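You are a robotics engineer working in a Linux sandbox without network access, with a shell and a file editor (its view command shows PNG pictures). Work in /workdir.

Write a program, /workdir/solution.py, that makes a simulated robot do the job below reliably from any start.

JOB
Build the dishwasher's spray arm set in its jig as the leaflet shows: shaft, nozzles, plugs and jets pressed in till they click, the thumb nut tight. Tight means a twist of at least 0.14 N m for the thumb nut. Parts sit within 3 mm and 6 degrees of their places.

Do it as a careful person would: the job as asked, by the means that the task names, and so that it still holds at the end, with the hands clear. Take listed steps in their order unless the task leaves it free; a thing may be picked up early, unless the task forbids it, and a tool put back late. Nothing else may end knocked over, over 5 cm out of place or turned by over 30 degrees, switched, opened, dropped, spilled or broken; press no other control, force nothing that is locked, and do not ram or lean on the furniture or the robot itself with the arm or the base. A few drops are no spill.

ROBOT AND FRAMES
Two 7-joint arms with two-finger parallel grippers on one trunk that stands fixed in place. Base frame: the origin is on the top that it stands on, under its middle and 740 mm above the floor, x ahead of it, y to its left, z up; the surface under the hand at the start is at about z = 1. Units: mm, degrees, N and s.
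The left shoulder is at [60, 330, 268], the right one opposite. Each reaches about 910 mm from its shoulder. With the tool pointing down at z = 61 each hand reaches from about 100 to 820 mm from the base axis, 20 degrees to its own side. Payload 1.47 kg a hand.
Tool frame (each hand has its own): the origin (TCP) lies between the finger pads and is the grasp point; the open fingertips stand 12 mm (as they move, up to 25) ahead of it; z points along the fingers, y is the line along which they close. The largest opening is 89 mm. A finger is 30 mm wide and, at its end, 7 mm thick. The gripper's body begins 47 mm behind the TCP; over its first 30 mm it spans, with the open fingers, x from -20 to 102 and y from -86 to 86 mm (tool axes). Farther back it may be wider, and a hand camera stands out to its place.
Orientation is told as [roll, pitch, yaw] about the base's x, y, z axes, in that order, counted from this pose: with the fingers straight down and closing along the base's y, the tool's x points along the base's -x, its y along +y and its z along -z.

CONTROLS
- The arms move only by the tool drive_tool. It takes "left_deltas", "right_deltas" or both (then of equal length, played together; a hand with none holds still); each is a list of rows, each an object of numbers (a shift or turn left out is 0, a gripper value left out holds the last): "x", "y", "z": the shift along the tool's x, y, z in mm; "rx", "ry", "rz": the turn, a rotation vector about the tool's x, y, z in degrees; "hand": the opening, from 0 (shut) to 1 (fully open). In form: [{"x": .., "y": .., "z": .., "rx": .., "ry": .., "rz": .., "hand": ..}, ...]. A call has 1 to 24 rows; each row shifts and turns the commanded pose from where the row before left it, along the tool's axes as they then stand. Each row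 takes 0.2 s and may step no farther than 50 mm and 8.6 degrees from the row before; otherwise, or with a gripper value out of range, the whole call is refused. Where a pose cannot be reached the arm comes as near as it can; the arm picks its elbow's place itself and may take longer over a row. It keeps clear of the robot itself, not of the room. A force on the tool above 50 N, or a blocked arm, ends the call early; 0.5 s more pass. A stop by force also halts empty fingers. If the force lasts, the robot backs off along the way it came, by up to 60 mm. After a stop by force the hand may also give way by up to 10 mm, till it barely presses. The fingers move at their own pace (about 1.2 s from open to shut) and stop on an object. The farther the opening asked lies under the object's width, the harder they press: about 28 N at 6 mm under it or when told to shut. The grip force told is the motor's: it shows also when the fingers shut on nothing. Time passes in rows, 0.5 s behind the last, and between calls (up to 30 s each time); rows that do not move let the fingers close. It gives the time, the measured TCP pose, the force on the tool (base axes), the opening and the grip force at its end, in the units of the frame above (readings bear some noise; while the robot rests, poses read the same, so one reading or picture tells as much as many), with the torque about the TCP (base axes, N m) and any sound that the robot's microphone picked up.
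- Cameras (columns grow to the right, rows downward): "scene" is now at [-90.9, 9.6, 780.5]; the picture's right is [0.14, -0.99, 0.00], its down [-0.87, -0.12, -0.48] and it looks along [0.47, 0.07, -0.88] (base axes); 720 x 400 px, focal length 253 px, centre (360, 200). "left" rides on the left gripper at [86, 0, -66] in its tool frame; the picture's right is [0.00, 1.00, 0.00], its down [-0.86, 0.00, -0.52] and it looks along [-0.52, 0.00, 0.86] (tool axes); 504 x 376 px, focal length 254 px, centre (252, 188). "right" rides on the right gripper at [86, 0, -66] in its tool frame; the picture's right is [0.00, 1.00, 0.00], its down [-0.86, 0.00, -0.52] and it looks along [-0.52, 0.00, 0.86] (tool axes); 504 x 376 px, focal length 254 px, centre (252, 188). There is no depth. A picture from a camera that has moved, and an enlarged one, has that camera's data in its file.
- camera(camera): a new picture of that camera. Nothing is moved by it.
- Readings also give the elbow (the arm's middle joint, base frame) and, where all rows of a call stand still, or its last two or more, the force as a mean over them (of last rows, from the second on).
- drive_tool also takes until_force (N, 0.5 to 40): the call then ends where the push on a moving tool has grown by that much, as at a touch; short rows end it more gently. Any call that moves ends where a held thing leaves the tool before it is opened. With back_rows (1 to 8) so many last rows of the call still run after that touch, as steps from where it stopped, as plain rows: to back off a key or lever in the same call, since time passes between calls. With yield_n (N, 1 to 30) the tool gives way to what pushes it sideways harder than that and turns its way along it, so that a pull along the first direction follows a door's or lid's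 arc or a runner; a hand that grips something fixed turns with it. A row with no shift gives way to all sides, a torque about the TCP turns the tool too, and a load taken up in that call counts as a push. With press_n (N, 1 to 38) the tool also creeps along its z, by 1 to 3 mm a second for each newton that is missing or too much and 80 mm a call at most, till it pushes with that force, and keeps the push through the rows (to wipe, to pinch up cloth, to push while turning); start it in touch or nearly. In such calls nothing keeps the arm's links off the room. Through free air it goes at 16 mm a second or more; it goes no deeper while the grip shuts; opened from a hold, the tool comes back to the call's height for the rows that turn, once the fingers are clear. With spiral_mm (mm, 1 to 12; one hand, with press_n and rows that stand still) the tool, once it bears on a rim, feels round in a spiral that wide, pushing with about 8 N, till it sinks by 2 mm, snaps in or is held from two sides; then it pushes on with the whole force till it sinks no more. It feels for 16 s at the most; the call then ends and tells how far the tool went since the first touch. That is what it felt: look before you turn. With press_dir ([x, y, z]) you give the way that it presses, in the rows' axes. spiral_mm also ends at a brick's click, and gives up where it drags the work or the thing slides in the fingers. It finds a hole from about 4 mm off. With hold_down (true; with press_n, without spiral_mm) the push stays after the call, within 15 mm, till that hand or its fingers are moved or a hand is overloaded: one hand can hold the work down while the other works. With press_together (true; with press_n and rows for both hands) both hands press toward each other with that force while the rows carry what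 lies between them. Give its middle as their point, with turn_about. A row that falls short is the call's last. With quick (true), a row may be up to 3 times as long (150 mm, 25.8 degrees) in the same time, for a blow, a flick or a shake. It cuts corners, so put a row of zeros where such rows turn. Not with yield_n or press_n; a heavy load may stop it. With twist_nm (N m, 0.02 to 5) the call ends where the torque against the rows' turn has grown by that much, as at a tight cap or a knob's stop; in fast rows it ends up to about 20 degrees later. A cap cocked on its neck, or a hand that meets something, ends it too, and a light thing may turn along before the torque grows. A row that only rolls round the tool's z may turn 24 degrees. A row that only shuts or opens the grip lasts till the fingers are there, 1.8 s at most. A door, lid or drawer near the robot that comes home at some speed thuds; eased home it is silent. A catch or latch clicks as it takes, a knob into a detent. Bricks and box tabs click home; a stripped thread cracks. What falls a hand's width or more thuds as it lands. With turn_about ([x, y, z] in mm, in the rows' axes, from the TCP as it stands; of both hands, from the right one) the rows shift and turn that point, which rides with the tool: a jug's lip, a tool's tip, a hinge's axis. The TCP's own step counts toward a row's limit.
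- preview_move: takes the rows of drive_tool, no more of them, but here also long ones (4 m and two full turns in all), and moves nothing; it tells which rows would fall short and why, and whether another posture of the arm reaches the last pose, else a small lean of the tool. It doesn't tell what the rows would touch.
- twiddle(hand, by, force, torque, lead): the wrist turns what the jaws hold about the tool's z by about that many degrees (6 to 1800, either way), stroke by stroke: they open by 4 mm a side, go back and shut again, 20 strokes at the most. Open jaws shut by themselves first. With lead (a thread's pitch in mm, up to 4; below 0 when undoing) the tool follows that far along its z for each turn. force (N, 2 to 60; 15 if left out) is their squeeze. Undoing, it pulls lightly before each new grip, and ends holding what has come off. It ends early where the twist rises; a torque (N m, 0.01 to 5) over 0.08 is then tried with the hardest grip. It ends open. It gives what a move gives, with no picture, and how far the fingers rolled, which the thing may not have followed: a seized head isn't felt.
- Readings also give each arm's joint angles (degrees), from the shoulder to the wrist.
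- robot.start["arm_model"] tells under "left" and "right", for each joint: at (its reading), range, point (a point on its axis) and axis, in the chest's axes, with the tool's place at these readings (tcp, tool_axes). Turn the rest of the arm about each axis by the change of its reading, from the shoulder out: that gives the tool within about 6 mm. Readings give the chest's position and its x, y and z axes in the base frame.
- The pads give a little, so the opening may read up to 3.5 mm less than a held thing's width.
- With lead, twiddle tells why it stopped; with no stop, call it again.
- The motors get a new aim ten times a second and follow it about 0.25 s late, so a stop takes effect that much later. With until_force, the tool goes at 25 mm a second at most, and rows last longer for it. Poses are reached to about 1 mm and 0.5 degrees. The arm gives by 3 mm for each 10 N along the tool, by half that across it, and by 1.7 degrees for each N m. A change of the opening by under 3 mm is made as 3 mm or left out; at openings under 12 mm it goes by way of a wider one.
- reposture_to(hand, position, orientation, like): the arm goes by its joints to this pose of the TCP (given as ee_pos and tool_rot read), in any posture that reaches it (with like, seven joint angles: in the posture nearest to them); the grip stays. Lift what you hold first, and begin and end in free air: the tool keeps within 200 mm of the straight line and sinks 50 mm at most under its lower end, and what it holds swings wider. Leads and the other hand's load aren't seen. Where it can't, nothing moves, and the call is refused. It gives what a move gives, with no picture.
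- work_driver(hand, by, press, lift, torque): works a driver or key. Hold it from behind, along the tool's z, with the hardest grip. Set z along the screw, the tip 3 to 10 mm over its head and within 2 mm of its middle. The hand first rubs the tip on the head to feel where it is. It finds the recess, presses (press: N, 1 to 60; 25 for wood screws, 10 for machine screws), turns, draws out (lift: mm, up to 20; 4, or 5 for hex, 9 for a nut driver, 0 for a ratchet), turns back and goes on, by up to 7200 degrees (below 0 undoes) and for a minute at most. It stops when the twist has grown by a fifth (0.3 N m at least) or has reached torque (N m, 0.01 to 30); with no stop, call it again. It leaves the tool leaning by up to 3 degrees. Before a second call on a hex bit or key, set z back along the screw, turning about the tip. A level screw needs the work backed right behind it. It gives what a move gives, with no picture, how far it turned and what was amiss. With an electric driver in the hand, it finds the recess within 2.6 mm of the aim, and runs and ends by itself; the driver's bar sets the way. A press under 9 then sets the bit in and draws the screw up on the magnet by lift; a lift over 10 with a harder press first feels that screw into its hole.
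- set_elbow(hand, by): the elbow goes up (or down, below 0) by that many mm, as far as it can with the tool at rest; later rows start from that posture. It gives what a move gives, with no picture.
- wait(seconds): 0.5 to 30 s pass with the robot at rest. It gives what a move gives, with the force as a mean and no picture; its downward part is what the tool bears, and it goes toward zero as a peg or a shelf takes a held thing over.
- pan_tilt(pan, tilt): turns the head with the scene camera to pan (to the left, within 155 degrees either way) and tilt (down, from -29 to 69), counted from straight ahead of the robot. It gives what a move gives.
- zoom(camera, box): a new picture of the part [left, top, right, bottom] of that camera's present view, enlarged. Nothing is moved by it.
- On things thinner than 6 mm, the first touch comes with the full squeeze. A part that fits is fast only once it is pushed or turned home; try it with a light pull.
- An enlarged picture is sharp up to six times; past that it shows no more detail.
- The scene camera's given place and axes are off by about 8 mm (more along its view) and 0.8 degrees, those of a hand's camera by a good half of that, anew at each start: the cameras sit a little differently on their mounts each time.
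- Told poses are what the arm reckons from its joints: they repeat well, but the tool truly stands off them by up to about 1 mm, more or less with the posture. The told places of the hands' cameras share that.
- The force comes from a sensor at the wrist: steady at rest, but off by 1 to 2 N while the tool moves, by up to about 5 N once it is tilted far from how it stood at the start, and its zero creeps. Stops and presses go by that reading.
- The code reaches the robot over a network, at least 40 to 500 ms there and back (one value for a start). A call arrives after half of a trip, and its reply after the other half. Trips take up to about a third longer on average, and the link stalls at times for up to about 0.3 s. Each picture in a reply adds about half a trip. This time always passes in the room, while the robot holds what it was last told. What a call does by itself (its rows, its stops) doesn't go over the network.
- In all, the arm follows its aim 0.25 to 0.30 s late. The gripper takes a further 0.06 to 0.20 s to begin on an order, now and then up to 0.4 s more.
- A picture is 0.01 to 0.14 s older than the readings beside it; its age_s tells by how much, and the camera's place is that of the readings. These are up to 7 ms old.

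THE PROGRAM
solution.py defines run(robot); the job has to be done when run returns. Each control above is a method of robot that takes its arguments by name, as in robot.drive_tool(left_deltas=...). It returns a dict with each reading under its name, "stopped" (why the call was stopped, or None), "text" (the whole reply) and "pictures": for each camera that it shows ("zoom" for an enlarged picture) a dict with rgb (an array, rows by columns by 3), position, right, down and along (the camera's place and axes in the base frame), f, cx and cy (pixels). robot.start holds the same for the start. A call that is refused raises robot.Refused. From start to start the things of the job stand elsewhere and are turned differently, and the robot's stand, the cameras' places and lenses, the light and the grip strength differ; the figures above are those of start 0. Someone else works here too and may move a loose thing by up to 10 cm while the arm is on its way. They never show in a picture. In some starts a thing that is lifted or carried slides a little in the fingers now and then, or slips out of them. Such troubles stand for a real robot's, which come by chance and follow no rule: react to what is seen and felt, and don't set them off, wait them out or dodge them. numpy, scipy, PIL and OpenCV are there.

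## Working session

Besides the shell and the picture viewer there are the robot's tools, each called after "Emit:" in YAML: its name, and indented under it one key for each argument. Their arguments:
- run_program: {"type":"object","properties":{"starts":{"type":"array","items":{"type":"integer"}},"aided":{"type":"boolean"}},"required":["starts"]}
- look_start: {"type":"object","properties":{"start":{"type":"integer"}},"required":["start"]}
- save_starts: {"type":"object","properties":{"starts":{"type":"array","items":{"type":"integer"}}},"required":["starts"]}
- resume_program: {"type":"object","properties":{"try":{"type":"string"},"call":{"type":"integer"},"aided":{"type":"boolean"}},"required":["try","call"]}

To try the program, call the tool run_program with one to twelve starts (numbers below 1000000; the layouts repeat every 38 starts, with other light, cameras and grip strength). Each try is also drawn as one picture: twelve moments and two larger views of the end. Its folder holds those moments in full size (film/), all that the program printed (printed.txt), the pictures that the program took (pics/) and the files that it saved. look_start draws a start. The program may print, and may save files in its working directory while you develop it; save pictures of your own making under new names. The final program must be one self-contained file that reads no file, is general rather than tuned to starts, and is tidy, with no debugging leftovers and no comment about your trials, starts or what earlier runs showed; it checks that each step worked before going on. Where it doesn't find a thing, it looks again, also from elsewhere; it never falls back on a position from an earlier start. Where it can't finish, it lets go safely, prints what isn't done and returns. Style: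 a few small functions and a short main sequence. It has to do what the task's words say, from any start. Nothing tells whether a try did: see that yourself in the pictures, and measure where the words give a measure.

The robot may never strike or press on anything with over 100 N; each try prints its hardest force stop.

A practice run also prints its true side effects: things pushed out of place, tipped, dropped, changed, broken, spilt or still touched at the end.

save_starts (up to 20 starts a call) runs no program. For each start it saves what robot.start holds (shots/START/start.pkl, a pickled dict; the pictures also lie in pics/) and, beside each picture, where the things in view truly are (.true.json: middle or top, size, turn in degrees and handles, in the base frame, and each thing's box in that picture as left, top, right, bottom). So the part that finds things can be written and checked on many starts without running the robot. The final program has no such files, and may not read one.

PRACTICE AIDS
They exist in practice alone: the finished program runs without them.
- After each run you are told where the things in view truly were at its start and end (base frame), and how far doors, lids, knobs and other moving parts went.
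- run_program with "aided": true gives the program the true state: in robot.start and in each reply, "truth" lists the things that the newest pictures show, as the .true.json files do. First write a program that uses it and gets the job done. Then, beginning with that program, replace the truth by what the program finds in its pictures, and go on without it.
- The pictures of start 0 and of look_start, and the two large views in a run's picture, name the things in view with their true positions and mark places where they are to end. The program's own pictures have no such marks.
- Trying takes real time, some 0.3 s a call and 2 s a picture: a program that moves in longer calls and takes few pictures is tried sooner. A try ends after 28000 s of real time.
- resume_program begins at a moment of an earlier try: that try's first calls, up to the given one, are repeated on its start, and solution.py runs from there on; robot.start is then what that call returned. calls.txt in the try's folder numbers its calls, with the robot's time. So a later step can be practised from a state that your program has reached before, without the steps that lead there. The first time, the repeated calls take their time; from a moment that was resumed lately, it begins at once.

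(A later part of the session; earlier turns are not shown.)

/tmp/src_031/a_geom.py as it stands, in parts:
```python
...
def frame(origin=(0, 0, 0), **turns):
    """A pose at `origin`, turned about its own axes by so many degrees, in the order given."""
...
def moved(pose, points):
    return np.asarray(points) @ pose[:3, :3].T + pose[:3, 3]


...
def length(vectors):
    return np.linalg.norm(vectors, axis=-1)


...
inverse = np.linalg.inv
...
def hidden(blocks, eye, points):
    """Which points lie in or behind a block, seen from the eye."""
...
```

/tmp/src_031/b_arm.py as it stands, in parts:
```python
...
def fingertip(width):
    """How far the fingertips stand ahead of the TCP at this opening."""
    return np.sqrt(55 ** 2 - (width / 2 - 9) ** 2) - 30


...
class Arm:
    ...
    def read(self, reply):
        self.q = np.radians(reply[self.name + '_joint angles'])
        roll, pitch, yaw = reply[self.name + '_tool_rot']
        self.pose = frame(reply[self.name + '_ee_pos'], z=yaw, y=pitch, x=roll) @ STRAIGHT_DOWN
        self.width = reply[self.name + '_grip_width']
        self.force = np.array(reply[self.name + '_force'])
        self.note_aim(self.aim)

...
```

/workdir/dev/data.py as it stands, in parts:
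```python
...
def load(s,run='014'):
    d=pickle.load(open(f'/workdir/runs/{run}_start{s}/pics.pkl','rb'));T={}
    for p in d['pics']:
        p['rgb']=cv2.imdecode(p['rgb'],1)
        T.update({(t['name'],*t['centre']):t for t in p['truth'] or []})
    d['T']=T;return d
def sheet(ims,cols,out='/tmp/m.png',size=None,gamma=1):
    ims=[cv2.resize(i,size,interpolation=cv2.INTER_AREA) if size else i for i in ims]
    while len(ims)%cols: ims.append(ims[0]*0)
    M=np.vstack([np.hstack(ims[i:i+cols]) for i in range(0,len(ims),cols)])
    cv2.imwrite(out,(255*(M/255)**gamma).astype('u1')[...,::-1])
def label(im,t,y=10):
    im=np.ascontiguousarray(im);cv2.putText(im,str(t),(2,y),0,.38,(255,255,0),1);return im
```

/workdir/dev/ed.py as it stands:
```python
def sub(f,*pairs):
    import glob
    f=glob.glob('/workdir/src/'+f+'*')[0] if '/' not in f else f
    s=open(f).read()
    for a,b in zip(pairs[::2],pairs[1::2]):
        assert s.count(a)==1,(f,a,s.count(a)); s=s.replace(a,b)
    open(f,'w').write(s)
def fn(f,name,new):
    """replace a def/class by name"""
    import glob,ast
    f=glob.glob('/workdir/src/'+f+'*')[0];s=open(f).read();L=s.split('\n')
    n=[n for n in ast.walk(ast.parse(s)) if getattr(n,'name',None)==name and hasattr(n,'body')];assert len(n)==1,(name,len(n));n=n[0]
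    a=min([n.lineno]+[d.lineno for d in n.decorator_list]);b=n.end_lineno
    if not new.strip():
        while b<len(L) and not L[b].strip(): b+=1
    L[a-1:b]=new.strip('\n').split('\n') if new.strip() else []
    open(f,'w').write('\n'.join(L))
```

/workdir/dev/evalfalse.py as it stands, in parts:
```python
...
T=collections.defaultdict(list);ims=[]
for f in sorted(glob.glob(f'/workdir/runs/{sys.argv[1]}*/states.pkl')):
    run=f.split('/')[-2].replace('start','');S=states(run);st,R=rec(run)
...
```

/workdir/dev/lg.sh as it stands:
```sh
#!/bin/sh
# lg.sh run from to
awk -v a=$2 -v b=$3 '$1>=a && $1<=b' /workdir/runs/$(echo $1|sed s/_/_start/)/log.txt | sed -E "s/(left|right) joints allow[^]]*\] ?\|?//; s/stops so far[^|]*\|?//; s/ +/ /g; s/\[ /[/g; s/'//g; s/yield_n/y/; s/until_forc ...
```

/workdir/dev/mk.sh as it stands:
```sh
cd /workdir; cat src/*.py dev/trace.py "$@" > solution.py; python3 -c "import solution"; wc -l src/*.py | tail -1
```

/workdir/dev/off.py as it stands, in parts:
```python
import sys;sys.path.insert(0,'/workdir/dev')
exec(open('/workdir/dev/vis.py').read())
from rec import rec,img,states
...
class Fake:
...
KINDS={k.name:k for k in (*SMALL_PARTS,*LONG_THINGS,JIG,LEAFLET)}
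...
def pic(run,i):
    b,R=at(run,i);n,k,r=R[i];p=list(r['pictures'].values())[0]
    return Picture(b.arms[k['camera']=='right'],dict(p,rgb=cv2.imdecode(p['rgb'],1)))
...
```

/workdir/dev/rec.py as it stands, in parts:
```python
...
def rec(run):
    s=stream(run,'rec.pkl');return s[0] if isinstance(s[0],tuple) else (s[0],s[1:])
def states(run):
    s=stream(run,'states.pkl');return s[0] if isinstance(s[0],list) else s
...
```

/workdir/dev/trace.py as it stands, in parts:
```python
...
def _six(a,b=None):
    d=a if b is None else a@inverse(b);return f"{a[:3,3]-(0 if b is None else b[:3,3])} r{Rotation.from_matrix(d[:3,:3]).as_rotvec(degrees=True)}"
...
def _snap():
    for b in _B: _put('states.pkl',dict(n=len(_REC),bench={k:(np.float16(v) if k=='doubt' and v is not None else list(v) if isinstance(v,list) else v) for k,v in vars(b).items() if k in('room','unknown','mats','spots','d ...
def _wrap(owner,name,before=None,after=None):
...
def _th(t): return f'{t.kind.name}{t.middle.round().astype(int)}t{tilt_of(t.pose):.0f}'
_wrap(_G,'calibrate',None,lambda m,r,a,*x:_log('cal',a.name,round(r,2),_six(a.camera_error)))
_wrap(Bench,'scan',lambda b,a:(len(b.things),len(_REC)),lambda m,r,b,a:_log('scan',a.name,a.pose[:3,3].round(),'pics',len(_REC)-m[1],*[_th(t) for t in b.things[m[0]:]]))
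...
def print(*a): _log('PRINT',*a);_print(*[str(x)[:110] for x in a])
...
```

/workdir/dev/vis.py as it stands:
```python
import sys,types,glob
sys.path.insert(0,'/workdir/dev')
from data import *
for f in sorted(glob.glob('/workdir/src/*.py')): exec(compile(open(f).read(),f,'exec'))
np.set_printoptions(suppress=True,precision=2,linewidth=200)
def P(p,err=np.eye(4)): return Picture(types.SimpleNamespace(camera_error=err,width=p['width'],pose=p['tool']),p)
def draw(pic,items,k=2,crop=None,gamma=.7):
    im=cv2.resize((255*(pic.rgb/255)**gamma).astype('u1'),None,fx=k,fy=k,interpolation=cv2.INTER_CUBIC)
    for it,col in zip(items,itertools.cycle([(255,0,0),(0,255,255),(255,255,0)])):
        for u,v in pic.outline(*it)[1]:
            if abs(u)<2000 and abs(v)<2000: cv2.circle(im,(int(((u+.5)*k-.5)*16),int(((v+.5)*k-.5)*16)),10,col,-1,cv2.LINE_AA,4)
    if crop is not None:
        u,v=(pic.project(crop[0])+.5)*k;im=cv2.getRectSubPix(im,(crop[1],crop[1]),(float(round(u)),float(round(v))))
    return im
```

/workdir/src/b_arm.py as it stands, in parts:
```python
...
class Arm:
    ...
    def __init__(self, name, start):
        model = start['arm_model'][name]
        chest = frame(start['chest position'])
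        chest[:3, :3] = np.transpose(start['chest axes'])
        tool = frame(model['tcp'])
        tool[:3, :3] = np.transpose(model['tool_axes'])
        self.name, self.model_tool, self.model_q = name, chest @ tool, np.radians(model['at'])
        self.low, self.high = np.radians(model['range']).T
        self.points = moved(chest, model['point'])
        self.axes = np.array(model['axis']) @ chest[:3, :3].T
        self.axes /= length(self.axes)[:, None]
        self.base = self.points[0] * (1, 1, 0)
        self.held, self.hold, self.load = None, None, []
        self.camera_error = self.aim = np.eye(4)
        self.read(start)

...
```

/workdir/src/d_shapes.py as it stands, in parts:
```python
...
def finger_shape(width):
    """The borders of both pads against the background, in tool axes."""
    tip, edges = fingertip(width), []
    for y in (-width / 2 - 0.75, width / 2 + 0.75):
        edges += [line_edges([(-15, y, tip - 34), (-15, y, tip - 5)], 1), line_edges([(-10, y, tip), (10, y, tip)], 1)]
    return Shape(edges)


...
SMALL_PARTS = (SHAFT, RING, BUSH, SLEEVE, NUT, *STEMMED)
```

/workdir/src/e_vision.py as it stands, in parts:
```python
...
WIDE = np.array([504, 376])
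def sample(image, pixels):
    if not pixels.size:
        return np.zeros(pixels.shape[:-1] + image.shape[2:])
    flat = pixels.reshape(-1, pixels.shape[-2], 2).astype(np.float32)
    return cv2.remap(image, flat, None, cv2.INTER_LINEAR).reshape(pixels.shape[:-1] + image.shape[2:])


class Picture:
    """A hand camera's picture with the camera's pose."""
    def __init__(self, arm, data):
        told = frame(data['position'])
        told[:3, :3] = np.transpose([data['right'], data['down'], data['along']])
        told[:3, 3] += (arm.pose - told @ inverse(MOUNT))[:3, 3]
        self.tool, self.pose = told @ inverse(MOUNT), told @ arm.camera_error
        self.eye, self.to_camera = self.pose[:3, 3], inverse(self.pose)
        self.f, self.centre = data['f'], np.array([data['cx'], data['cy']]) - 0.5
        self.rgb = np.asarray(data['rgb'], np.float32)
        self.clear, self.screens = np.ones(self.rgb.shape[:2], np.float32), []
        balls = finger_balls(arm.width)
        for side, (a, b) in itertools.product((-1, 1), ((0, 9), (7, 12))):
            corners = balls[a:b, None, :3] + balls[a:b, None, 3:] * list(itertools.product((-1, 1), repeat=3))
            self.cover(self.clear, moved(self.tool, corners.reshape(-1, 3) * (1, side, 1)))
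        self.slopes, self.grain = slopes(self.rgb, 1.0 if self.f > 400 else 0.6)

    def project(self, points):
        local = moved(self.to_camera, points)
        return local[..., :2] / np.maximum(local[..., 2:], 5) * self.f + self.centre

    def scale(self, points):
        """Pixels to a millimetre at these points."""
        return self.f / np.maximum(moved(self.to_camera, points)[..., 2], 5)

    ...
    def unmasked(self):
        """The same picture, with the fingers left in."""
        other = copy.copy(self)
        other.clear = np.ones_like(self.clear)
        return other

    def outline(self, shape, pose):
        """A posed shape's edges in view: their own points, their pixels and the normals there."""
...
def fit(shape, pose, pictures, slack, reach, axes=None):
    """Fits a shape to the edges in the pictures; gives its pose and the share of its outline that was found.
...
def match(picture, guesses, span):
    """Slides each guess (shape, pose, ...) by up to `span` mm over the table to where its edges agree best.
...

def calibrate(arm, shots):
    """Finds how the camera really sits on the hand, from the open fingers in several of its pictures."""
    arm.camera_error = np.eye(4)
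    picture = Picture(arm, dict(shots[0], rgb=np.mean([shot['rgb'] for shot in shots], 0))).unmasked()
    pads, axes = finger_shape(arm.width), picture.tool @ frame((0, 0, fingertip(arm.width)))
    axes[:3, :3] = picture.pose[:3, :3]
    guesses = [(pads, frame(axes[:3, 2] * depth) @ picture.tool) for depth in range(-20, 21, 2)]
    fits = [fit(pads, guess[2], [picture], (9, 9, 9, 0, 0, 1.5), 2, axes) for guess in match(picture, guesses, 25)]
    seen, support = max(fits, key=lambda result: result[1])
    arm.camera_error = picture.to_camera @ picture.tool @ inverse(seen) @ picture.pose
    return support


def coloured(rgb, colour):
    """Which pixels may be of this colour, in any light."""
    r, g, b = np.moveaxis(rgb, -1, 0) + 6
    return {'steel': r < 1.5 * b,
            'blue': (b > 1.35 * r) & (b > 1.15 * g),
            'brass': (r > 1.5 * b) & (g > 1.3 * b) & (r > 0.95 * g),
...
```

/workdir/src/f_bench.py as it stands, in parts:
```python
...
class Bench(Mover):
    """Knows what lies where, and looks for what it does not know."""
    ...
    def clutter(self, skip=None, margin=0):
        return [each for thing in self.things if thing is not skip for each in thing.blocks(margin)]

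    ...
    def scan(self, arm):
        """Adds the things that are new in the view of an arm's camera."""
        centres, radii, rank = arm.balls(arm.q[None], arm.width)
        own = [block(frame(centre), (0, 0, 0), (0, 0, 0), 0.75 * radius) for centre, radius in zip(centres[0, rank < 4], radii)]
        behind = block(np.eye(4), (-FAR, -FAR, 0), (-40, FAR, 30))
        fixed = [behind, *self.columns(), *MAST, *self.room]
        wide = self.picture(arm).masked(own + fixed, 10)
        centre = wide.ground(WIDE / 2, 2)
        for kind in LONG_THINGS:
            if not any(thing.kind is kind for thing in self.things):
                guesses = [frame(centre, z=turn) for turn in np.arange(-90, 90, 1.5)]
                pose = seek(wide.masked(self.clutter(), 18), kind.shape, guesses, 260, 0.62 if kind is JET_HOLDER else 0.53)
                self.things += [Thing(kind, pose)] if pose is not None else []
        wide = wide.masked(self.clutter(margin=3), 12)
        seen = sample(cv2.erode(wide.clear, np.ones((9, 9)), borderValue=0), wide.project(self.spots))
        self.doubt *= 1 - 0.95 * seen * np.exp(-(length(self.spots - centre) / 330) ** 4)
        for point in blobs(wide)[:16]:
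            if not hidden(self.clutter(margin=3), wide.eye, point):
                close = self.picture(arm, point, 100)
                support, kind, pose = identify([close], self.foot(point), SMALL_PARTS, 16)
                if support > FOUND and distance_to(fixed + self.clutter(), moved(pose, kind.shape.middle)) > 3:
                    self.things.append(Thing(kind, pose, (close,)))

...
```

```bash
cd /workdir && cat /tmp/t3.py; python3 /tmp/t3.py 031_10 320 349
```

```text
exec(open('/workdir/dev/off.py').read())
run=sys.argv[1];st,R=rec(run)
for i in range(int(sys.argv[2]),int(sys.argv[3])):
    n,k,r=R[i]
    if n=='drive_tool':
        h='left' if 'left_deltas' in k else 'right'
        print(i,h[0],np.array(r[h+'_ee_pos']),np.array(r[h+'_tool_rot']),np.array(r[h+'_force']),len(k[h+'_deltas']),str(r['stopped'])[:30],r.get('heard'))
323 r [ 370.6 -154.9  117.3] [  -0.1    0.4 -149.7] [-1.   0.3 -0.7] 2 None None
324 r [ 380.6 -153.5  116.7] [  -0.1    0.4 -149.7] [-1.2 -0.4 -1. ] 1 None None
325 r [ 375.8 -155.6  107.2] [  -0.1    0.4 -149.7] [-1.  -0.2 -0.5] 24 stopped in row 20 (right hand) None
326 r [ 369.4 -155.5  112.7] [  -0.1    0.4 -149.6] [-0.8  0.  -1.1] 3 None None
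327 r [ 370.2 -155.2  107.7] [  -0.1    0.4 -149.7] [-2.6 -0.5  2.8] 5 None None
328 r [ 369.9 -155.2  107.3] [   0.     0.8 -149.7] [-1.3 -1.3  4.5] 4 None None
329 r [ 368.6 -155.8  112.3] [  -0.1    0.6 -149.7] [-1.2 -0.2 -0.9] 3 None None
330 r [ 369.5 -155.5  107.4] [  -0.1    0.6 -149.7] [-1.1 -0.2  2.2] 5 None None
331 r [ 369.1 -155.6  106.9] [   0.     0.8 -149.7] [-0.5 -0.8  5.3] 4 None None
332 r [ 371.4 -154.4  112.2] [  -0.1    0.6 -149.7] [-1.2  0.  -1. ] 3 None None
333 r [ 372.2 -154.1  109. ] [   0.     0.7 -149.7] [-2.8 -0.9  5.6] 5 None None
334 r [ 372.1 -154.2  109. ] [   0.     1.  -149.7] [-2.5 -0.7  8.7] 4 None None
335 r [ 368.9 -154.3  111.7] [  -0.1    0.6 -149.7] [-1.  -0.2 -0.9] 3 None None
336 r [ 370.1 -153.8  107.2] [  -0.1    0.6 -149.7] [-2.6 -0.7  3.1] 5 None None
337 r [ 370.  -153.8  106.8] [   0.     0.8 -149.7] [-1.3 -0.6  4.5] 4 None None
338 r [ 370.9 -155.9  112. ] [  -0.1    0.6 -149.7] [-1.2  0.3 -1.2] 3 None None
339 r [ 371.3 -155.2  107.3] [  -0.3    0.7 -149.6] [-3.2  2.5  3.5] 5 None None
340 r [ 371.2 -155.2  107. ] [  -0.2    0.9 -149.7] [-1.5  2.   4.7] 4 None None
341 r [ 367.8 -156.8  112.3] [  -0.1    0.6 -149.7] [-0.8  0.1 -0.9] 3 None None
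342 r [ 368.8 -156.2  107.5] [  -0.1    0.8 -149.7] [-1.1  0.7  3. ] 5 None None
343 r [ 368.9 -156.1  106.9] [   0.     0.8 -149.7] [-1.2 -1.2  5.7] 4 None None
344 r [ 372.3 -153.9  112.3] [  -0.1    0.6 -149.7] [-1.3 -0.6 -1.3] 3 None None
345 r [ 373.4 -153.4  108.7] [  -0.1    0.6 -149.7] [-3.8 -0.9  6.1] 5 None None
346 r [ 373.3 -153.4  108.7] [   0.     0.9 -149.7] [-2.5 -0.4  8.8] 4 None None
347 r [ 373.6 -153.3  143.6] [  -0.1    0.8 -149.7] [-1.3 -0.2 -0.7] 8 None None
```

```bash
cd /workdir && sh dev/lg.sh 031_10 425 490 150 | grep -v " drive "; sh dev/lg.sh 031_14 0 260 190 | grep -v " drive " | grep -v "hold\|locate\|home\|is_in"
```

```text
 427 725.1 HOLE True dabs 1 dz 1.1 sunk 1.2
 435 735.0 SHOVE True [0 0 3]109.2 [1 -1 5]108.8 [2 -2 7]108.3 [1 -2 9]107.1 [1 -2 11]106.6 [2 -2 13]106.2 [3 -3 11]102.3 [-1 0 2]102.4
 437 737.4 MOUNT nozzle (0.0, 125.0, 12.0)
 443 744.2 scan left [169. 217. 238.] pics 4 nozzle[128 205 11]t0
 444 751.7 PRINT Setback: the left arm has no free way
 449 762.7 scan right [204. 174. 226.] pics 2 nozzle[131 205 11]t0
 455 776.5 refresh left True nozzle[130 206 11]t0 [-1.7 1.4 0. ]
 463 789.7 hold 0.66 [0.1 -0.1 0. ] r[0.1 -0. 0. ] at [-0.2 -0.1 36.5]
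 464 789.7 locate True 0.93 0.93 [-0.4 0.2 -0. ] r[0. 0. -0.4] at [367.8 55.1 63.9]
 465 791.3 home [367.7 55.1 100.5] now [367.5 55.2 117.8]
 470 800.7 HOLE True dabs 1 dz -0.4 sunk 1.3
 475 806.5 SHOVE True [2 1 6]106.4 [3 0 8]105.9 [3 -1 11]104.2 [3 -2 7]100.7 [2 2 1]100.4
 477 809.1 MOUNT sleeve (0.0, 0.0, 58.0)
 485 824.4 refresh right True sleeve[168 -425 12]t0 [0.6 -2.3 0. ]
 0 0.0 cal left 0.94 [-4.2 -2. 6.1] r[0. 0. -0.]
 0 0.0 cal right 0.96 [-1.7 -3.2 -6.5] r[0. -0. -0.2]
 5 9.6 STOCK
 43 75.5 scan left [184. 213. 238.] pics 5 wash arm[192 182 22]t0
 49 94.8 scan right [551. -347. 239.] pics 4 shaft[557 -346 15]t1 jet[512 -305 12]t0
 56 110.9 scan left [149. 493. 238.] pics 5
 62 125.4 scan left [431. 14. 238.] pics 4 rinse arm[496 33 18]t0
 69 138.9 scan right [150. -441. 238.] pics 5
 74 153.1 scan left [631. 313. 239.] pics 3
 89 161.8 scan left [191. 453. 196.] pics 13 plug[280 154 13]t0 sleeve[317 -224 14]t0 bush[255 -143 7]t0
 98 189.3 scan right [64. -87. 238.] pics 7
 105 204.8 scan left [491. 493. 238.] pics 5
 109 214.9 scan left [509. -254. 238.] pics 2
 116 222.1 scan left [150. -73. 238.] pics 5
 123 233.3 scan left [184. 473. 239.] pics 5
 129 242.6 scan left [151. 154. 239.] pics 5
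 133 256.4 scan right [189. -407. 238.] pics 2
 133 256.4 MOUNT shaft (0.0, 0.0, 14.0)
 137 264.7 refresh right True shaft[559 -346 15]t2 [2. -0.2 0. ]
 155 297.2 SHOVE True [0 -1 -1]120.5 [-1 -1 0]119.1 [-1 -1 5]119.0 [-1 -2 8]118.4 [-2 -2 11]118.3 [-1 -2 14]118.2 [4 -2 15]116.9 [1 1 -3]116.9
 157 299.9 MOUNT seal ring (0.0, 0.0, 20.0)
 163 310.2 refresh left True seal ring[197 -178 4]t1 [-0.9 1.8 0. ]
 183 348.7 MOUNT bush (0.0, 0.0, 28.0)
 188 357.4 refresh right True bush[259 -157 7]t1 [4.1 -14.1 0. ]
 191 361.3 refresh right True bush[259 -157 7]t1 [-0.1 0.1 0. ]
 208 391.7 MOUNT wash arm (0.0, 0.0, 38.0)
 212 396.5 refresh right True wash arm[192 183 21]t0 [0.6 0.8 -1.1]
 230 433.4 MOUNT plug (0.0, -167.0, 12.0)
 236 444.3 refresh right True plug[283 148 13]t0 [3. -5.7 0. ]
 251 469.9 HOLE True dabs 1 dz -0.5 sunk 4.1
 256 476.9 SHOVE True [-1 0 2]103.3 [-3 -1 7]103.1 [-2 0 10]102.9 [-3 -1 12]102.1 [-1 0 1]102.1
 258 479.4 MOUNT plug (0.0, 167.0, 12.0)
```

```bash
cd /workdir && diff -rq src /tmp/src_031; grep -n "def learn_camera\|def keep_high\|STEM\b" src/*.py; sh dev/lg.sh 031_14 258 470 190 | grep -v " drive " | grep -v "hold\|locate\|home\|is_in"
```

```text
Files src/d_shapes.py and /tmp/src_031/d_shapes.py differ
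Files src/e_vision.py and /tmp/src_031/e_vision.py differ
Files src/f_bench.py and /tmp/src_031/f_bench.py differ
Files src/h_mount.py and /tmp/src_031/h_mount.py differ
src/d_shapes.py:137:STEMMED, STEM = (PLUG, NOZZLE, JET), 8
src/e_vision.py:215:            yield raised(rest_pose(kind, foot, turn, tilt), -STEM * (holes and not tilt))
src/f_bench.py:106:    def learn_camera(self, arm):
src/f_bench.py:113:    def keep_high(self):
src/h_mount.py:277:            mount(bench, Seat(kind, bar, (0, hole, bar.kind.shape.height - STEM), STEM))
 258 479.4 MOUNT plug (0.0, 167.0, 12.0)
 262 485.1 scan right [210. 98. 238.] pics 2
 264 489.4 scan right [472. 32. 238.] pics 1
 269 495.1 scan right [610. -440. 238.] pics 3
 278 507.0 scan left [631. 352. 238.] pics 7
 286 521.2 scan left [405. -206. 239.] pics 6
 288 531.8 SEARCH [369.8 -19.6 14. ] plug
 290 534.6 SEARCH [369.6 80.4 14. ] plug
 293 541.3 SEARCH [370. -119.6 14. ] plug
 295 544.5 SEARCH [369.4 180.4 14. ] plug
 298 550.4 SEARCH [331.2 350.8 18. ] plug
 300 552.9 SEARCH [431.2 350.4 18. ] plug
 303 559.2 SEARCH [330.5 -365.9 18. ] plug
 305 562.0 SEARCH [430.5 -366.3 18. ] plug
 307 565.0 SEARCH [489.9 -16.2 18. ] plug
 309 567.7 SEARCH [501.3 83.1 18. ] plug
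 311 571.3 SEARCH [478.6 -115.6 18. ] plug
 314 576.6 SEARCH [512.6 182.5 18. ] plug
 316 580.3 SEARCH [369.8 -19.6 72. ] plug
 318 582.9 SEARCH [369.6 80.4 72. ] plug
 320 585.7 SEARCH [370. -119.6 72. ] plug
 322 589.6 SEARCH [369.4 180.4 72. ] plug
 332 596.5 scan left [330. 505. 240.] pics 8
 332 596.5 STOCK
 343 611.4 scan left [190. -128. 238.] pics 9 bush[121 -100 5]t0 jet[156 -201 10]t0 jet[382 -274 12]t0 jet[452 -302 12]t0 thumb nut[501 -254 11]t0
 351 626.3 scan left [517. 452. 238.] pics 7 nozzle[506 339 13]t0 nozzle[602 273 11]t0
 354 637.9 scan left [204. 213. 238.] pics 2 nozzle[329 278 13]t0
 365 647.4 scan right [590. -308. 238.] pics 9 sleeve[322 -240 14]t0 jet[513 -304 12]t0
 373 668.4 scan left [209. 493. 238.] pics 6 nozzle[297 502 11]t0 plug[388 470 11]t60 nozzle[293 466 11]t0
 376 683.5 scan right [150. -441. 238.] pics 1
 380 687.7 scan right [451. -21. 238.] pics 3 nozzle[432 131 13]t0
 384 693.9 scan right [431. -228. 238.] pics 3
 389 709.0 refresh left True plug[385 471 11]t0 [-3.2 1.2 0.5]
 392 713.0 refresh left True plug[385 472 11]t0 [-0.1 0.1 0. ]
 407 737.2 HOLE True dabs 1 dz -0.3 sunk 4.2
 411 742.6 SHOVE True [0 -2 0]102.6 [1 0 4]102.4 [-2 -1 8]101.2 [1 -1 0]101.3
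 413 745.7 MOUNT nozzle (0.0, -45.0, 12.0)
 419 761.0 refresh left True nozzle[328 280 13]t0 [-0.1 2.4 0. ]
 447 806.2 HOLE True dabs 5 dz 0.3 sunk 1.7
 453 814.0 SHOVE True [1 1 6]107.6 [0 0 8]107.3 [1 0 9]105.9 [0 1 12]105.1 [1 -2 8]101.7 [0 0 1]101.3
 455 816.7 MOUNT nozzle (0.0, 45.0, 12.0)
 460 824.4 refresh left True nozzle[434 132 13]t0 [1.8 1.3 0. ]
```

```bash
cd /workdir && cat dev/data.py dev/rec.py | head -70; cat > /tmp/c2.py <<'E'
exec(open('dev/off.py').read())
run='031_14';st,R=rec(run)
pt=np.array([386,471,11.]);ims=[]
for i,(n,k,r) in enumerate(R[:460]):
    if n in('camera','zoom'):
        p=pic(run,i);u=p.project(pt)
        if (u>10).all() and (u<WIDE-10).all():
            print(i,n,u.round(),round(p.scale(pt),1),sample(p.clear,u[None]))
            s=int(p.scale(pt)*80);im=cv2.resize(cv2.getRectSubPix(p.rgb.astype('u1'),(s,s),tuple(map(float,u))),(220,220),interpolation=cv2.INTER_CUBIC)
            ims.append(label(im,f'{i} {n}'))
sheet(ims[:24],6)
E
python3 /tmp/c2.py
```

```text
import pickle,glob,cv2,numpy as np,functools
STARTS=[1,2,3,5,7,8,9,13,15,16,18,33]
@functools.cache
def load(s,run='014'):
    d=pickle.load(open(f'/workdir/runs/{run}_start{s}/pics.pkl','rb'));T={}
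    for p in d['pics']:
        p['rgb']=cv2.imdecode(p['rgb'],1)
        T.update({(t['name'],*t['centre']):t for t in p['truth'] or []})
    d['T']=T;return d
def sheet(ims,cols,out='/tmp/m.png',size=None,gamma=1):
    ims=[cv2.resize(i,size,interpolation=cv2.INTER_AREA) if size else i for i in ims]
    while len(ims)%cols: ims.append(ims[0]*0)
    M=np.vstack([np.hstack(ims[i:i+cols]) for i in range(0,len(ims),cols)])
    cv2.imwrite(out,(255*(M/255)**gamma).astype('u1')[...,::-1])
def label(im,t,y=10):
    im=np.ascontiguousarray(im);cv2.putText(im,str(t),(2,y),0,.38,(255,255,0),1);return im
import sys;sys.path.insert(0,'/workdir/dev')
import pickle,cv2,numpy as np,glob
from data import sheet,label
np.set_printoptions(suppress=True,precision=1,linewidth=220)
def stream(run,name):
    f=open(f'/workdir/runs/{run.replace("_","_start")}/{name}','rb');out=[]
    try:
        while True: out.append(pickle.load(f))
    except (EOFError,pickle.UnpicklingError): return out
def rec(run):
    s=stream(run,'rec.pkl');return s[0] if isinstance(s[0],tuple) else (s[0],s[1:])
def states(run):
    s=stream(run,'states.pkl');return s[0] if isinstance(s[0],list) else s
def img(R,i):
    p=list(R[i][2]['pictures'].values())[0];return cv2.imdecode(p['rgb'],1)
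2 camera [453. 327.] 0.6 [0.]
6 camera [247. 233.] 0.8 [1.]
7 zoom [260. 183.] 3.7 [1.]
76 camera [489.  67.] 1.2 [1.]
79 zoom [459. 197.] 3.7 [1.]
100 camera [272. 303.] 0.8 [1.]
101 zoom [257. 184.] 3.7 [1.]
118 camera [333. 359.] 0.8 [1.]
119 zoom [250. 296.] 3.8 [1.]
271 camera [447. 314.] 0.8 [0.]
324 camera [302. 148.] 0.8 [1.]
325 zoom [258. 193.] 3.7 [1.]
344 camera [293. 316.] 0.8 [1.]
345 zoom [254. 184.] 3.7 [1.]
350 zoom [82. 94.] 3.7 [1.]
367 camera [237. 360.] 0.8 [1.]
369 zoom [255. 301.] 3.7 [1.]
388 zoom [255. 180.] 4.2 [1.]
391 zoom [251. 190.] 4.2 [1.]
```

View /tmp/m.png

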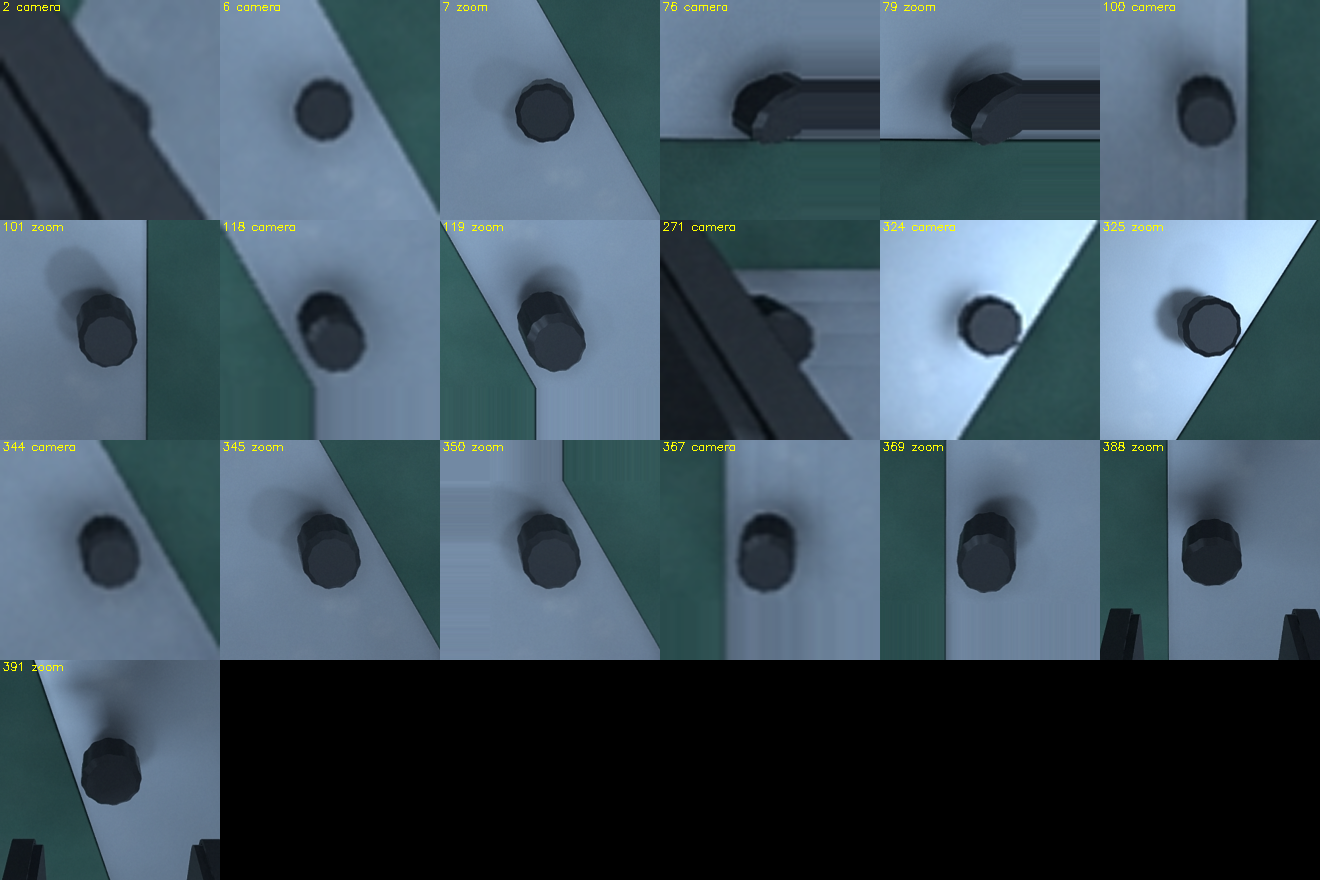

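```bash
cd /workdir && cat > /tmp/c3.py <<'E'
exec(open('dev/off.py').read())
import os
out=[]
for d in sorted(glob.glob('runs/0[23]*_start*')):
    run=os.path.basename(d).replace('start','')
    if run[:3] not in('023','024','025','029','031') or not os.path.exists(d+'/states.pkl'): continue
    try: st,R=rec(run);S=states(run)
    except Exception as e: print(run,e);continue
    b=Bench(Fake(st));fing={}
    S1=S[min(3,len(S)-1)]
    for arm,dd in zip(b.arms,S1['arms']):
        arm.camera_error=dd['camera_error']
        p=Picture(arm,st['pictures'][arm.name])
        pts=np.array([(x,s*arm.width/2,fingertip(arm.width)-z) for x in range(-10,11,2) for s in(-1,1) for z in range(5,30,2)])
        fing[arm.name]=sample(p.rgb,p.project(moved(p.tool,pts))).mean(0)
    Sn={s['n']:s for s in S};cols={}
    for i,(n,k,r) in enumerate(R):
        if n=='zoom' and i in Sn and i+1 in Sn:
            s=Sn[i];a=b.arms[k['camera']=='right'];a.__dict__.update(s['arms'][k['camera']=='right'])
            old={(t[0],*t[1][:3,3].round(2)) for t in s['things']}
            new=[t for t in Sn[i+1]['things'] if (t[0],*t[1][:3,3].round(2)) not in old and not t[2] and KINDS[t[0]] in SMALL_PARTS]
            if not new: continue
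            pp=list(r['pictures'].values())[0];p=Picture(a,dict(pp,rgb=cv2.imdecode(pp['rgb'],1)))
            for name,pose,_ in new:
                px=p.outline(KINDS[name].shape,pose)[1];px=.8*px+.2*px.mean(0)
                out.append((run,a.name,i,name,fing[a.name],sample(p.rgb,px),sample(p.clear,px)))
    print(run,fing,flush=True)
pickle.dump(out,open('/tmp/cols.pkl','wb'))
E
time python3 /tmp/c3.py | sed 's/array//g; s/, dtype=float32//g' | tail -70
```

```text
023_0 {'left': ([27.5, 26.9, 27.9]), 'right': ([29.8, 27.3, 25.7])}
023_1 {'left': ([32. , 34.3, 35.2]), 'right': ([32.5, 32.3, 31.7])}
023_13 {'left': ([32.8, 28.6, 25.8]), 'right': ([36.4, 37.6, 37.3])}
023_15 {'left': ([41.2, 39.3, 36.9]), 'right': ([42.2, 40.8, 37.7])}
023_18 {'left': ([34.8, 32.4, 31.1]), 'right': ([29. , 29.4, 30.4])}
024_0 {'left': ([27.5, 26.9, 27.9]), 'right': ([29.8, 27.3, 25.7])}
024_13 {'left': ([32.8, 28.6, 25.8]), 'right': ([36.4, 37.6, 37.3])}
024_15 {'left': ([41.2, 39.3, 36.9]), 'right': ([42.2, 40.8, 37.7])}
024_18 {'left': ([34.8, 32.4, 31.1]), 'right': ([29. , 29.4, 30.4])}
024_2 {'left': ([28.6, 28.2, 27.6]), 'right': ([30.1, 30.6, 31.7])}
024_24 {'left': ([40.1, 38.9, 35.3]), 'right': ([40.1, 36. , 32.3])}
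025_0 {'left': ([27.7, 27.1, 28.1]), 'right': ([30.1, 27.6, 25.8])}
025_18 {'left': ([35. , 32.6, 31.3]), 'right': ([29.1, 29.5, 30.5])}
025_2 {'left': ([28.6, 28.3, 27.7]), 'right': ([30.3, 30.8, 31.9])}
025_21 {'left': ([37.5, 38.6, 37.4]), 'right': ([36.5, 36.7, 35. ])}
025_24 {'left': ([40.3, 39. , 35.4]), 'right': ([40.4, 36.1, 32.4])}
025_27 {'left': ([37.5, 34. , 30.7]), 'right': ([41.5, 40.3, 39. ])}
025_30 {'left': ([26.9, 28.1, 27.4]), 'right': ([24.6, 26.4, 27.1])}
025_35 {'left': ([40.7, 38.5, 36.1]), 'right': ([28.6, 28.5, 27.1])}
025_6 {'left': ([37.1, 36.8, 33.8]), 'right': ([31. , 32.7, 31.1])}
025_7 {'left': ([42.1, 41.7, 39. ]), 'right': ([39.3, 37.4, 34.4])}
025_8 {'left': ([44.9, 43.2, 39.7]), 'right': ([41.9, 40.2, 38.2])}
025_9 {'left': ([43.3, 42.1, 40.8]), 'right': ([35.7, 35.2, 34. ])}
029_1 {'left': ([32.1, 34.5, 35.4]), 'right': ([32.6, 32.5, 31.8])}
029_13 {'left': ([33.1, 28.8, 26.1]), 'right': ([36.6, 37.8, 37.4])}
029_15 {'left': ([41.5, 39.7, 37.2]), 'right': ([42.3, 41. , 37.9])}
029_22 {'left': ([42.3, 40. , 37.7]), 'right': ([40.1, 40.1, 40.2])}
029_24 {'left': ([40.3, 39. , 35.4]), 'right': ([40.4, 36.1, 32.4])}
029_29 {'left': ([31.9, 32. , 29.6]), 'right': ([29. , 28.8, 26.1])}
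029_31 {'left': ([35.5, 35.8, 36.9]), 'right': ([35.9, 36. , 36.1])}
029_32 {'left': ([39.8, 41.6, 45.3]), 'right': ([39.5, 40.8, 42.5])}
029_34 {'left': ([34. , 35.3, 34.3]), 'right': ([30.3, 33.1, 33.9])}
029_4 {'left': ([30.2, 32.6, 34.5]), 'right': ([33.9, 35.9, 37.4])}
029_9 {'left': ([43.3, 42.1, 40.8]), 'right': ([35.7, 35.2, 34. ])}
031_1 {'left': ([32.1, 34.5, 35.4]), 'right': ([32.6, 32.5, 31.8])}
031_10 {'left': ([39.1, 40.2, 40.1]), 'right': ([37. , 38. , 37.5])}
031_11 {'left': ([40.7, 41.2, 41.3]), 'right': ([25.9, 28.1, 27.7])}
031_12 {'left': ([26.2, 27.2, 28.7]), 'right': ([37.1, 37.1, 38.5])}
031_14 {'left': ([34.9, 42.2, 49.2]), 'right': ([37.2, 39. , 40.6])}
031_15 {'left': ([41.5, 39.7, 37.2]), 'right': ([42.3, 41. , 37.9])}
031_16 {'left': ([31.5, 28.6, 24. ]), 'right': ([32. , 32.2, 29.4])}
031_17 {'left': ([34.2, 35.2, 34.6]), 'right': ([40.8, 39.9, 37.5])}
031_19 {'left': ([34.1, 32.9, 31.1]), 'right': ([35.8, 35.1, 34.5])}
031_20 {'left': ([37.1, 35.1, 33.6]), 'right': ([30.6, 28.2, 25.7])}
031_3 {'left': ([32. , 31.5, 30.8]), 'right': ([34. , 33.3, 31.9])}
031_5 {'left': ([30.5, 29.9, 31.5]), 'right': ([39.7, 38.4, 37. ])}
real	0m53.928s
user	0m51.949s
sys	0m1.992s
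```

```bash
cd /workdir && cat > /tmp/c4.py <<'E'
exec(open('dev/off.py').read())
out=pickle.load(open('/tmp/cols.pkl','rb'))
np.set_printoptions(precision=2)
for name in sorted({o[3] for o in out}):
    O=[o for o in out if o[3]==name];k=KINDS[name]
    for wb in (0,1):
        fr=[];rat=[]
        for run,arm,i,_,f,c,cl in O:
            c=c*(f.mean()/f if wb else 1);fr.append(np.mean(coloured(c,k.colour)*cl));m=np.median(c,0)+6;rat.append((m[0]/m[1],m[2]/m[1]))
        fr=np.array(fr);rat=np.array(rat)
        print(f'{name:10s}',wb,len(O),'share pct',np.percentile(fr,[0,1,3,10,50]),'r/g',np.percentile(rat[:,0],[1,10,50,90,99]),'b/g',np.percentile(rat[:,1],[1,10,50,90,99]))
E
python3 /tmp/c4.py
```

```text
bush       0 216 share pct [0.43 0.43 0.48 0.54 0.76] r/g [0.86 0.92 1.   1.05 1.1 ] b/g [0.87 0.91 0.95 1.01 1.12]
bush       1 216 share pct [0.43 0.43 0.48 0.54 0.77] r/g [0.9  0.95 0.98 1.01 1.04] b/g [0.93 0.96 0.99 1.02 1.06]
jet        0 401 share pct [0.48 0.58 0.67 0.81 0.96] r/g [1.   1.13 1.24 1.34 1.41] b/g [0.29 0.32 0.36 0.41 0.47]
jet        1 401 share pct [0.43 0.49 0.68 0.8  0.93] r/g [1.04 1.12 1.24 1.28 1.33] b/g [0.31 0.33 0.37 0.41 0.45]
nozzle     0 706 share pct [0.26 0.52 0.74 1.   1.  ] r/g [0.47 0.52 0.59 0.68 0.8 ] b/g [1.46 1.6  1.72 1.84 2.01]
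nozzle     1 706 share pct [0.   0.52 0.76 1.   1.  ] r/g [0.5  0.53 0.59 0.66 0.75] b/g [1.49 1.66 1.76 1.84 1.89]
plug       0 244 share pct [0.01 0.05 0.38 0.81 0.94] r/g [0.74 0.92 1.   1.05 1.11] b/g [0.85 0.94 1.   1.07 1.17]
plug       1 244 share pct [0.04 0.07 0.46 0.82 0.95] r/g [0.74 0.96 0.99 1.   1.03] b/g [0.89 1.   1.03 1.05 1.08]
seal ring  0 109 share pct [0.48 0.5  0.55 0.62 0.75] r/g [1.05 1.77 2.42 2.68 2.89] b/g [0.8  0.83 0.88 0.95 1.03]
seal ring  1 109 share pct [0.48 0.5  0.52 0.62 0.75] r/g [1.08 1.77 2.39 2.6  2.69] b/g [0.87 0.88 0.91 0.95 1.02]
shaft      0 100 share pct [0.35 0.36 0.49 0.71 0.85] r/g [0.8  0.92 0.98 1.03 1.07] b/g [0.87 0.95 1.   1.05 1.08]
shaft      1 100 share pct [0.35 0.36 0.49 0.71 0.85] r/g [0.79 0.93 0.98 1.   1.  ] b/g [0.92 1.   1.03 1.05 1.07]
sleeve     0 99 share pct [0.   0.   0.22 0.47 0.82] r/g [0.64 0.73 0.9  1.05 1.12] b/g [0.81 0.85 0.95 1.07 1.23]
sleeve     1 99 share pct [0.   0.   0.22 0.5  0.86] r/g [0.68 0.72 0.89 1.   1.02] b/g [0.85 0.9  1.   1.05 1.2 ]
thumb nut  0 89 share pct [0.69 0.79 0.86 1.   1.  ] r/g [0.85 0.94 1.   1.05 1.13] b/g [0.91 0.95 1.   1.06 1.17]
thumb nut  1 89 share pct [0.69 0.79 0.86 1.   1.  ] r/g [0.95 0.97 0.99 1.   1.02] b/g [0.99 1.01 1.03 1.05 1.08]
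```

```bash
cd /workdir && cat > /tmp/e.py <<'E'
exec(open('dev/ed.py').read())
fn('e_','calibrate','''
def calibrate(arm, shots):
    """Finds how the camera really sits on the hand, and its colour cast, from the open grey fingers in its pictures.

    Gives the share of the fingers' outline that was found.
    """
    arm.camera_error, arm.cast = np.eye(4), 1
    picture = Picture(arm, dict(shots[0], rgb=np.mean([shot['rgb'] for shot in shots], 0))).unmasked()
    pads, axes = finger_shape(arm.width), picture.tool @ frame((0, 0, fingertip(arm.width)))
    axes[:3, :3] = picture.pose[:3, :3]
    guesses = [(pads, frame(axes[:3, 2] * depth) @ picture.tool) for depth in range(-20, 21, 2)]
    fits = [fit(pads, guess[2], [picture], (9, 9, 9, 0, 0, 1.5), 2, axes) for guess in match(picture, guesses, 25)]
    seen, support = max(fits, key=lambda result: result[1])
    faces = itertools.product(range(-10, 11), (-arm.width / 2, arm.width / 2), fingertip(arm.width) - np.arange(5, 30))
    grey = sample(picture.rgb, picture.project(moved(seen, list(faces)))).mean(0)
    arm.camera_error, arm.cast = picture.to_camera @ picture.tool @ inverse(seen) @ picture.pose, grey / grey.mean()
    return support
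''')
sub('e_',"self.rgb = np.asarray(data['rgb'], np.float32)","self.rgb = np.minimum(np.asarray(data['rgb'], np.float32) / arm.cast, 255)")
sub('b_',"        self.camera_error = self.aim = np.eye(4)\n","        self.camera_error, self.cast, self.aim = np.eye(4), 1, np.eye(4)\n")
sub('/workdir/dev/trace.py','camera_error=a.camera_error,','camera_error=a.camera_error,cast=a.cast,',"round(r,2),_six(a.camera_error))","round(r,2),_six(a.camera_error),100*a.cast)")
sub('/workdir/dev/vis.py','camera_error=err,','camera_error=err,cast=1,')
E
python3 /tmp/e.py; ls shots | wc -l; cat > /tmp/c5.py <<'E'
exec(open('dev/off.py').read())
np.set_printoptions(precision=2)
import os
res=[]
for s in sorted(os.listdir('shots'),key=int):
    st=pickle.load(open(f'shots/{s}/start.pkl','rb'));b=Bench(Fake(st))
    for a in b.arms:
        r=calibrate(a,[st['pictures'][a.name]]);res.append((s,a.name,r,*a.cast))
        if r<.9 or np.ptp(a.cast)>.22: print(s,a.name,round(r,2),a.cast,a.cast.dtype,a.camera_error[:3,3])
print(len(res))
E
time python3 /tmp/c5.py; sh dev/lg.sh 031_14 72 92 250
```

```text
38
11 left 0.73 [1.   1.01 1.  ] float32 [7.79 1.59 0.48]
13 left 0.96 [1.13 0.98 0.89] float32 [0.73 0.64 5.72]
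13 right 0.9 [0.98 1.01 1.01] float32 [ 4.71 -0.92  2.4 ]
14 left 0.94 [0.83 1.   1.17] float32 [-4.22 -2.02  6.15]
16 left 0.94 [1.12 1.02 0.86] float32 [-2.8  -0.11 -8.94]
21 left 0.89 [0.99 1.02 0.99] float32 [-3.83  3.61 -1.81]
36 left 0.85 [0.97 1.01 1.02] float32 [-0.12 -3.48 -3.54]
76
 74 153.1 scan left [631. 313. 239.] pics 3
 89 161.8 scan left [191. 453. 196.] pics 13 plug[280 154 13]t0 sleeve[317 -224 14]t0 bush[255 -143 7]t0
real	0m26.532s
user	0m26.099s
sys	0m0.667s
```

```bash
cd /workdir && cat > /tmp/e.py <<'E'
exec(open('dev/ed.py').read())
sub('f_',"            if not hidden(self.clutter(margin=3), wide.eye, point):","            if length(point - centre) < 420 and not hidden(self.clutter(margin=3), wide.eye, point):")
E
python3 /tmp/e.py; sh dev/mk.sh; rm -rf /tmp/src_032; cp -r src /tmp/src_032
```

```text
 1580 total
```

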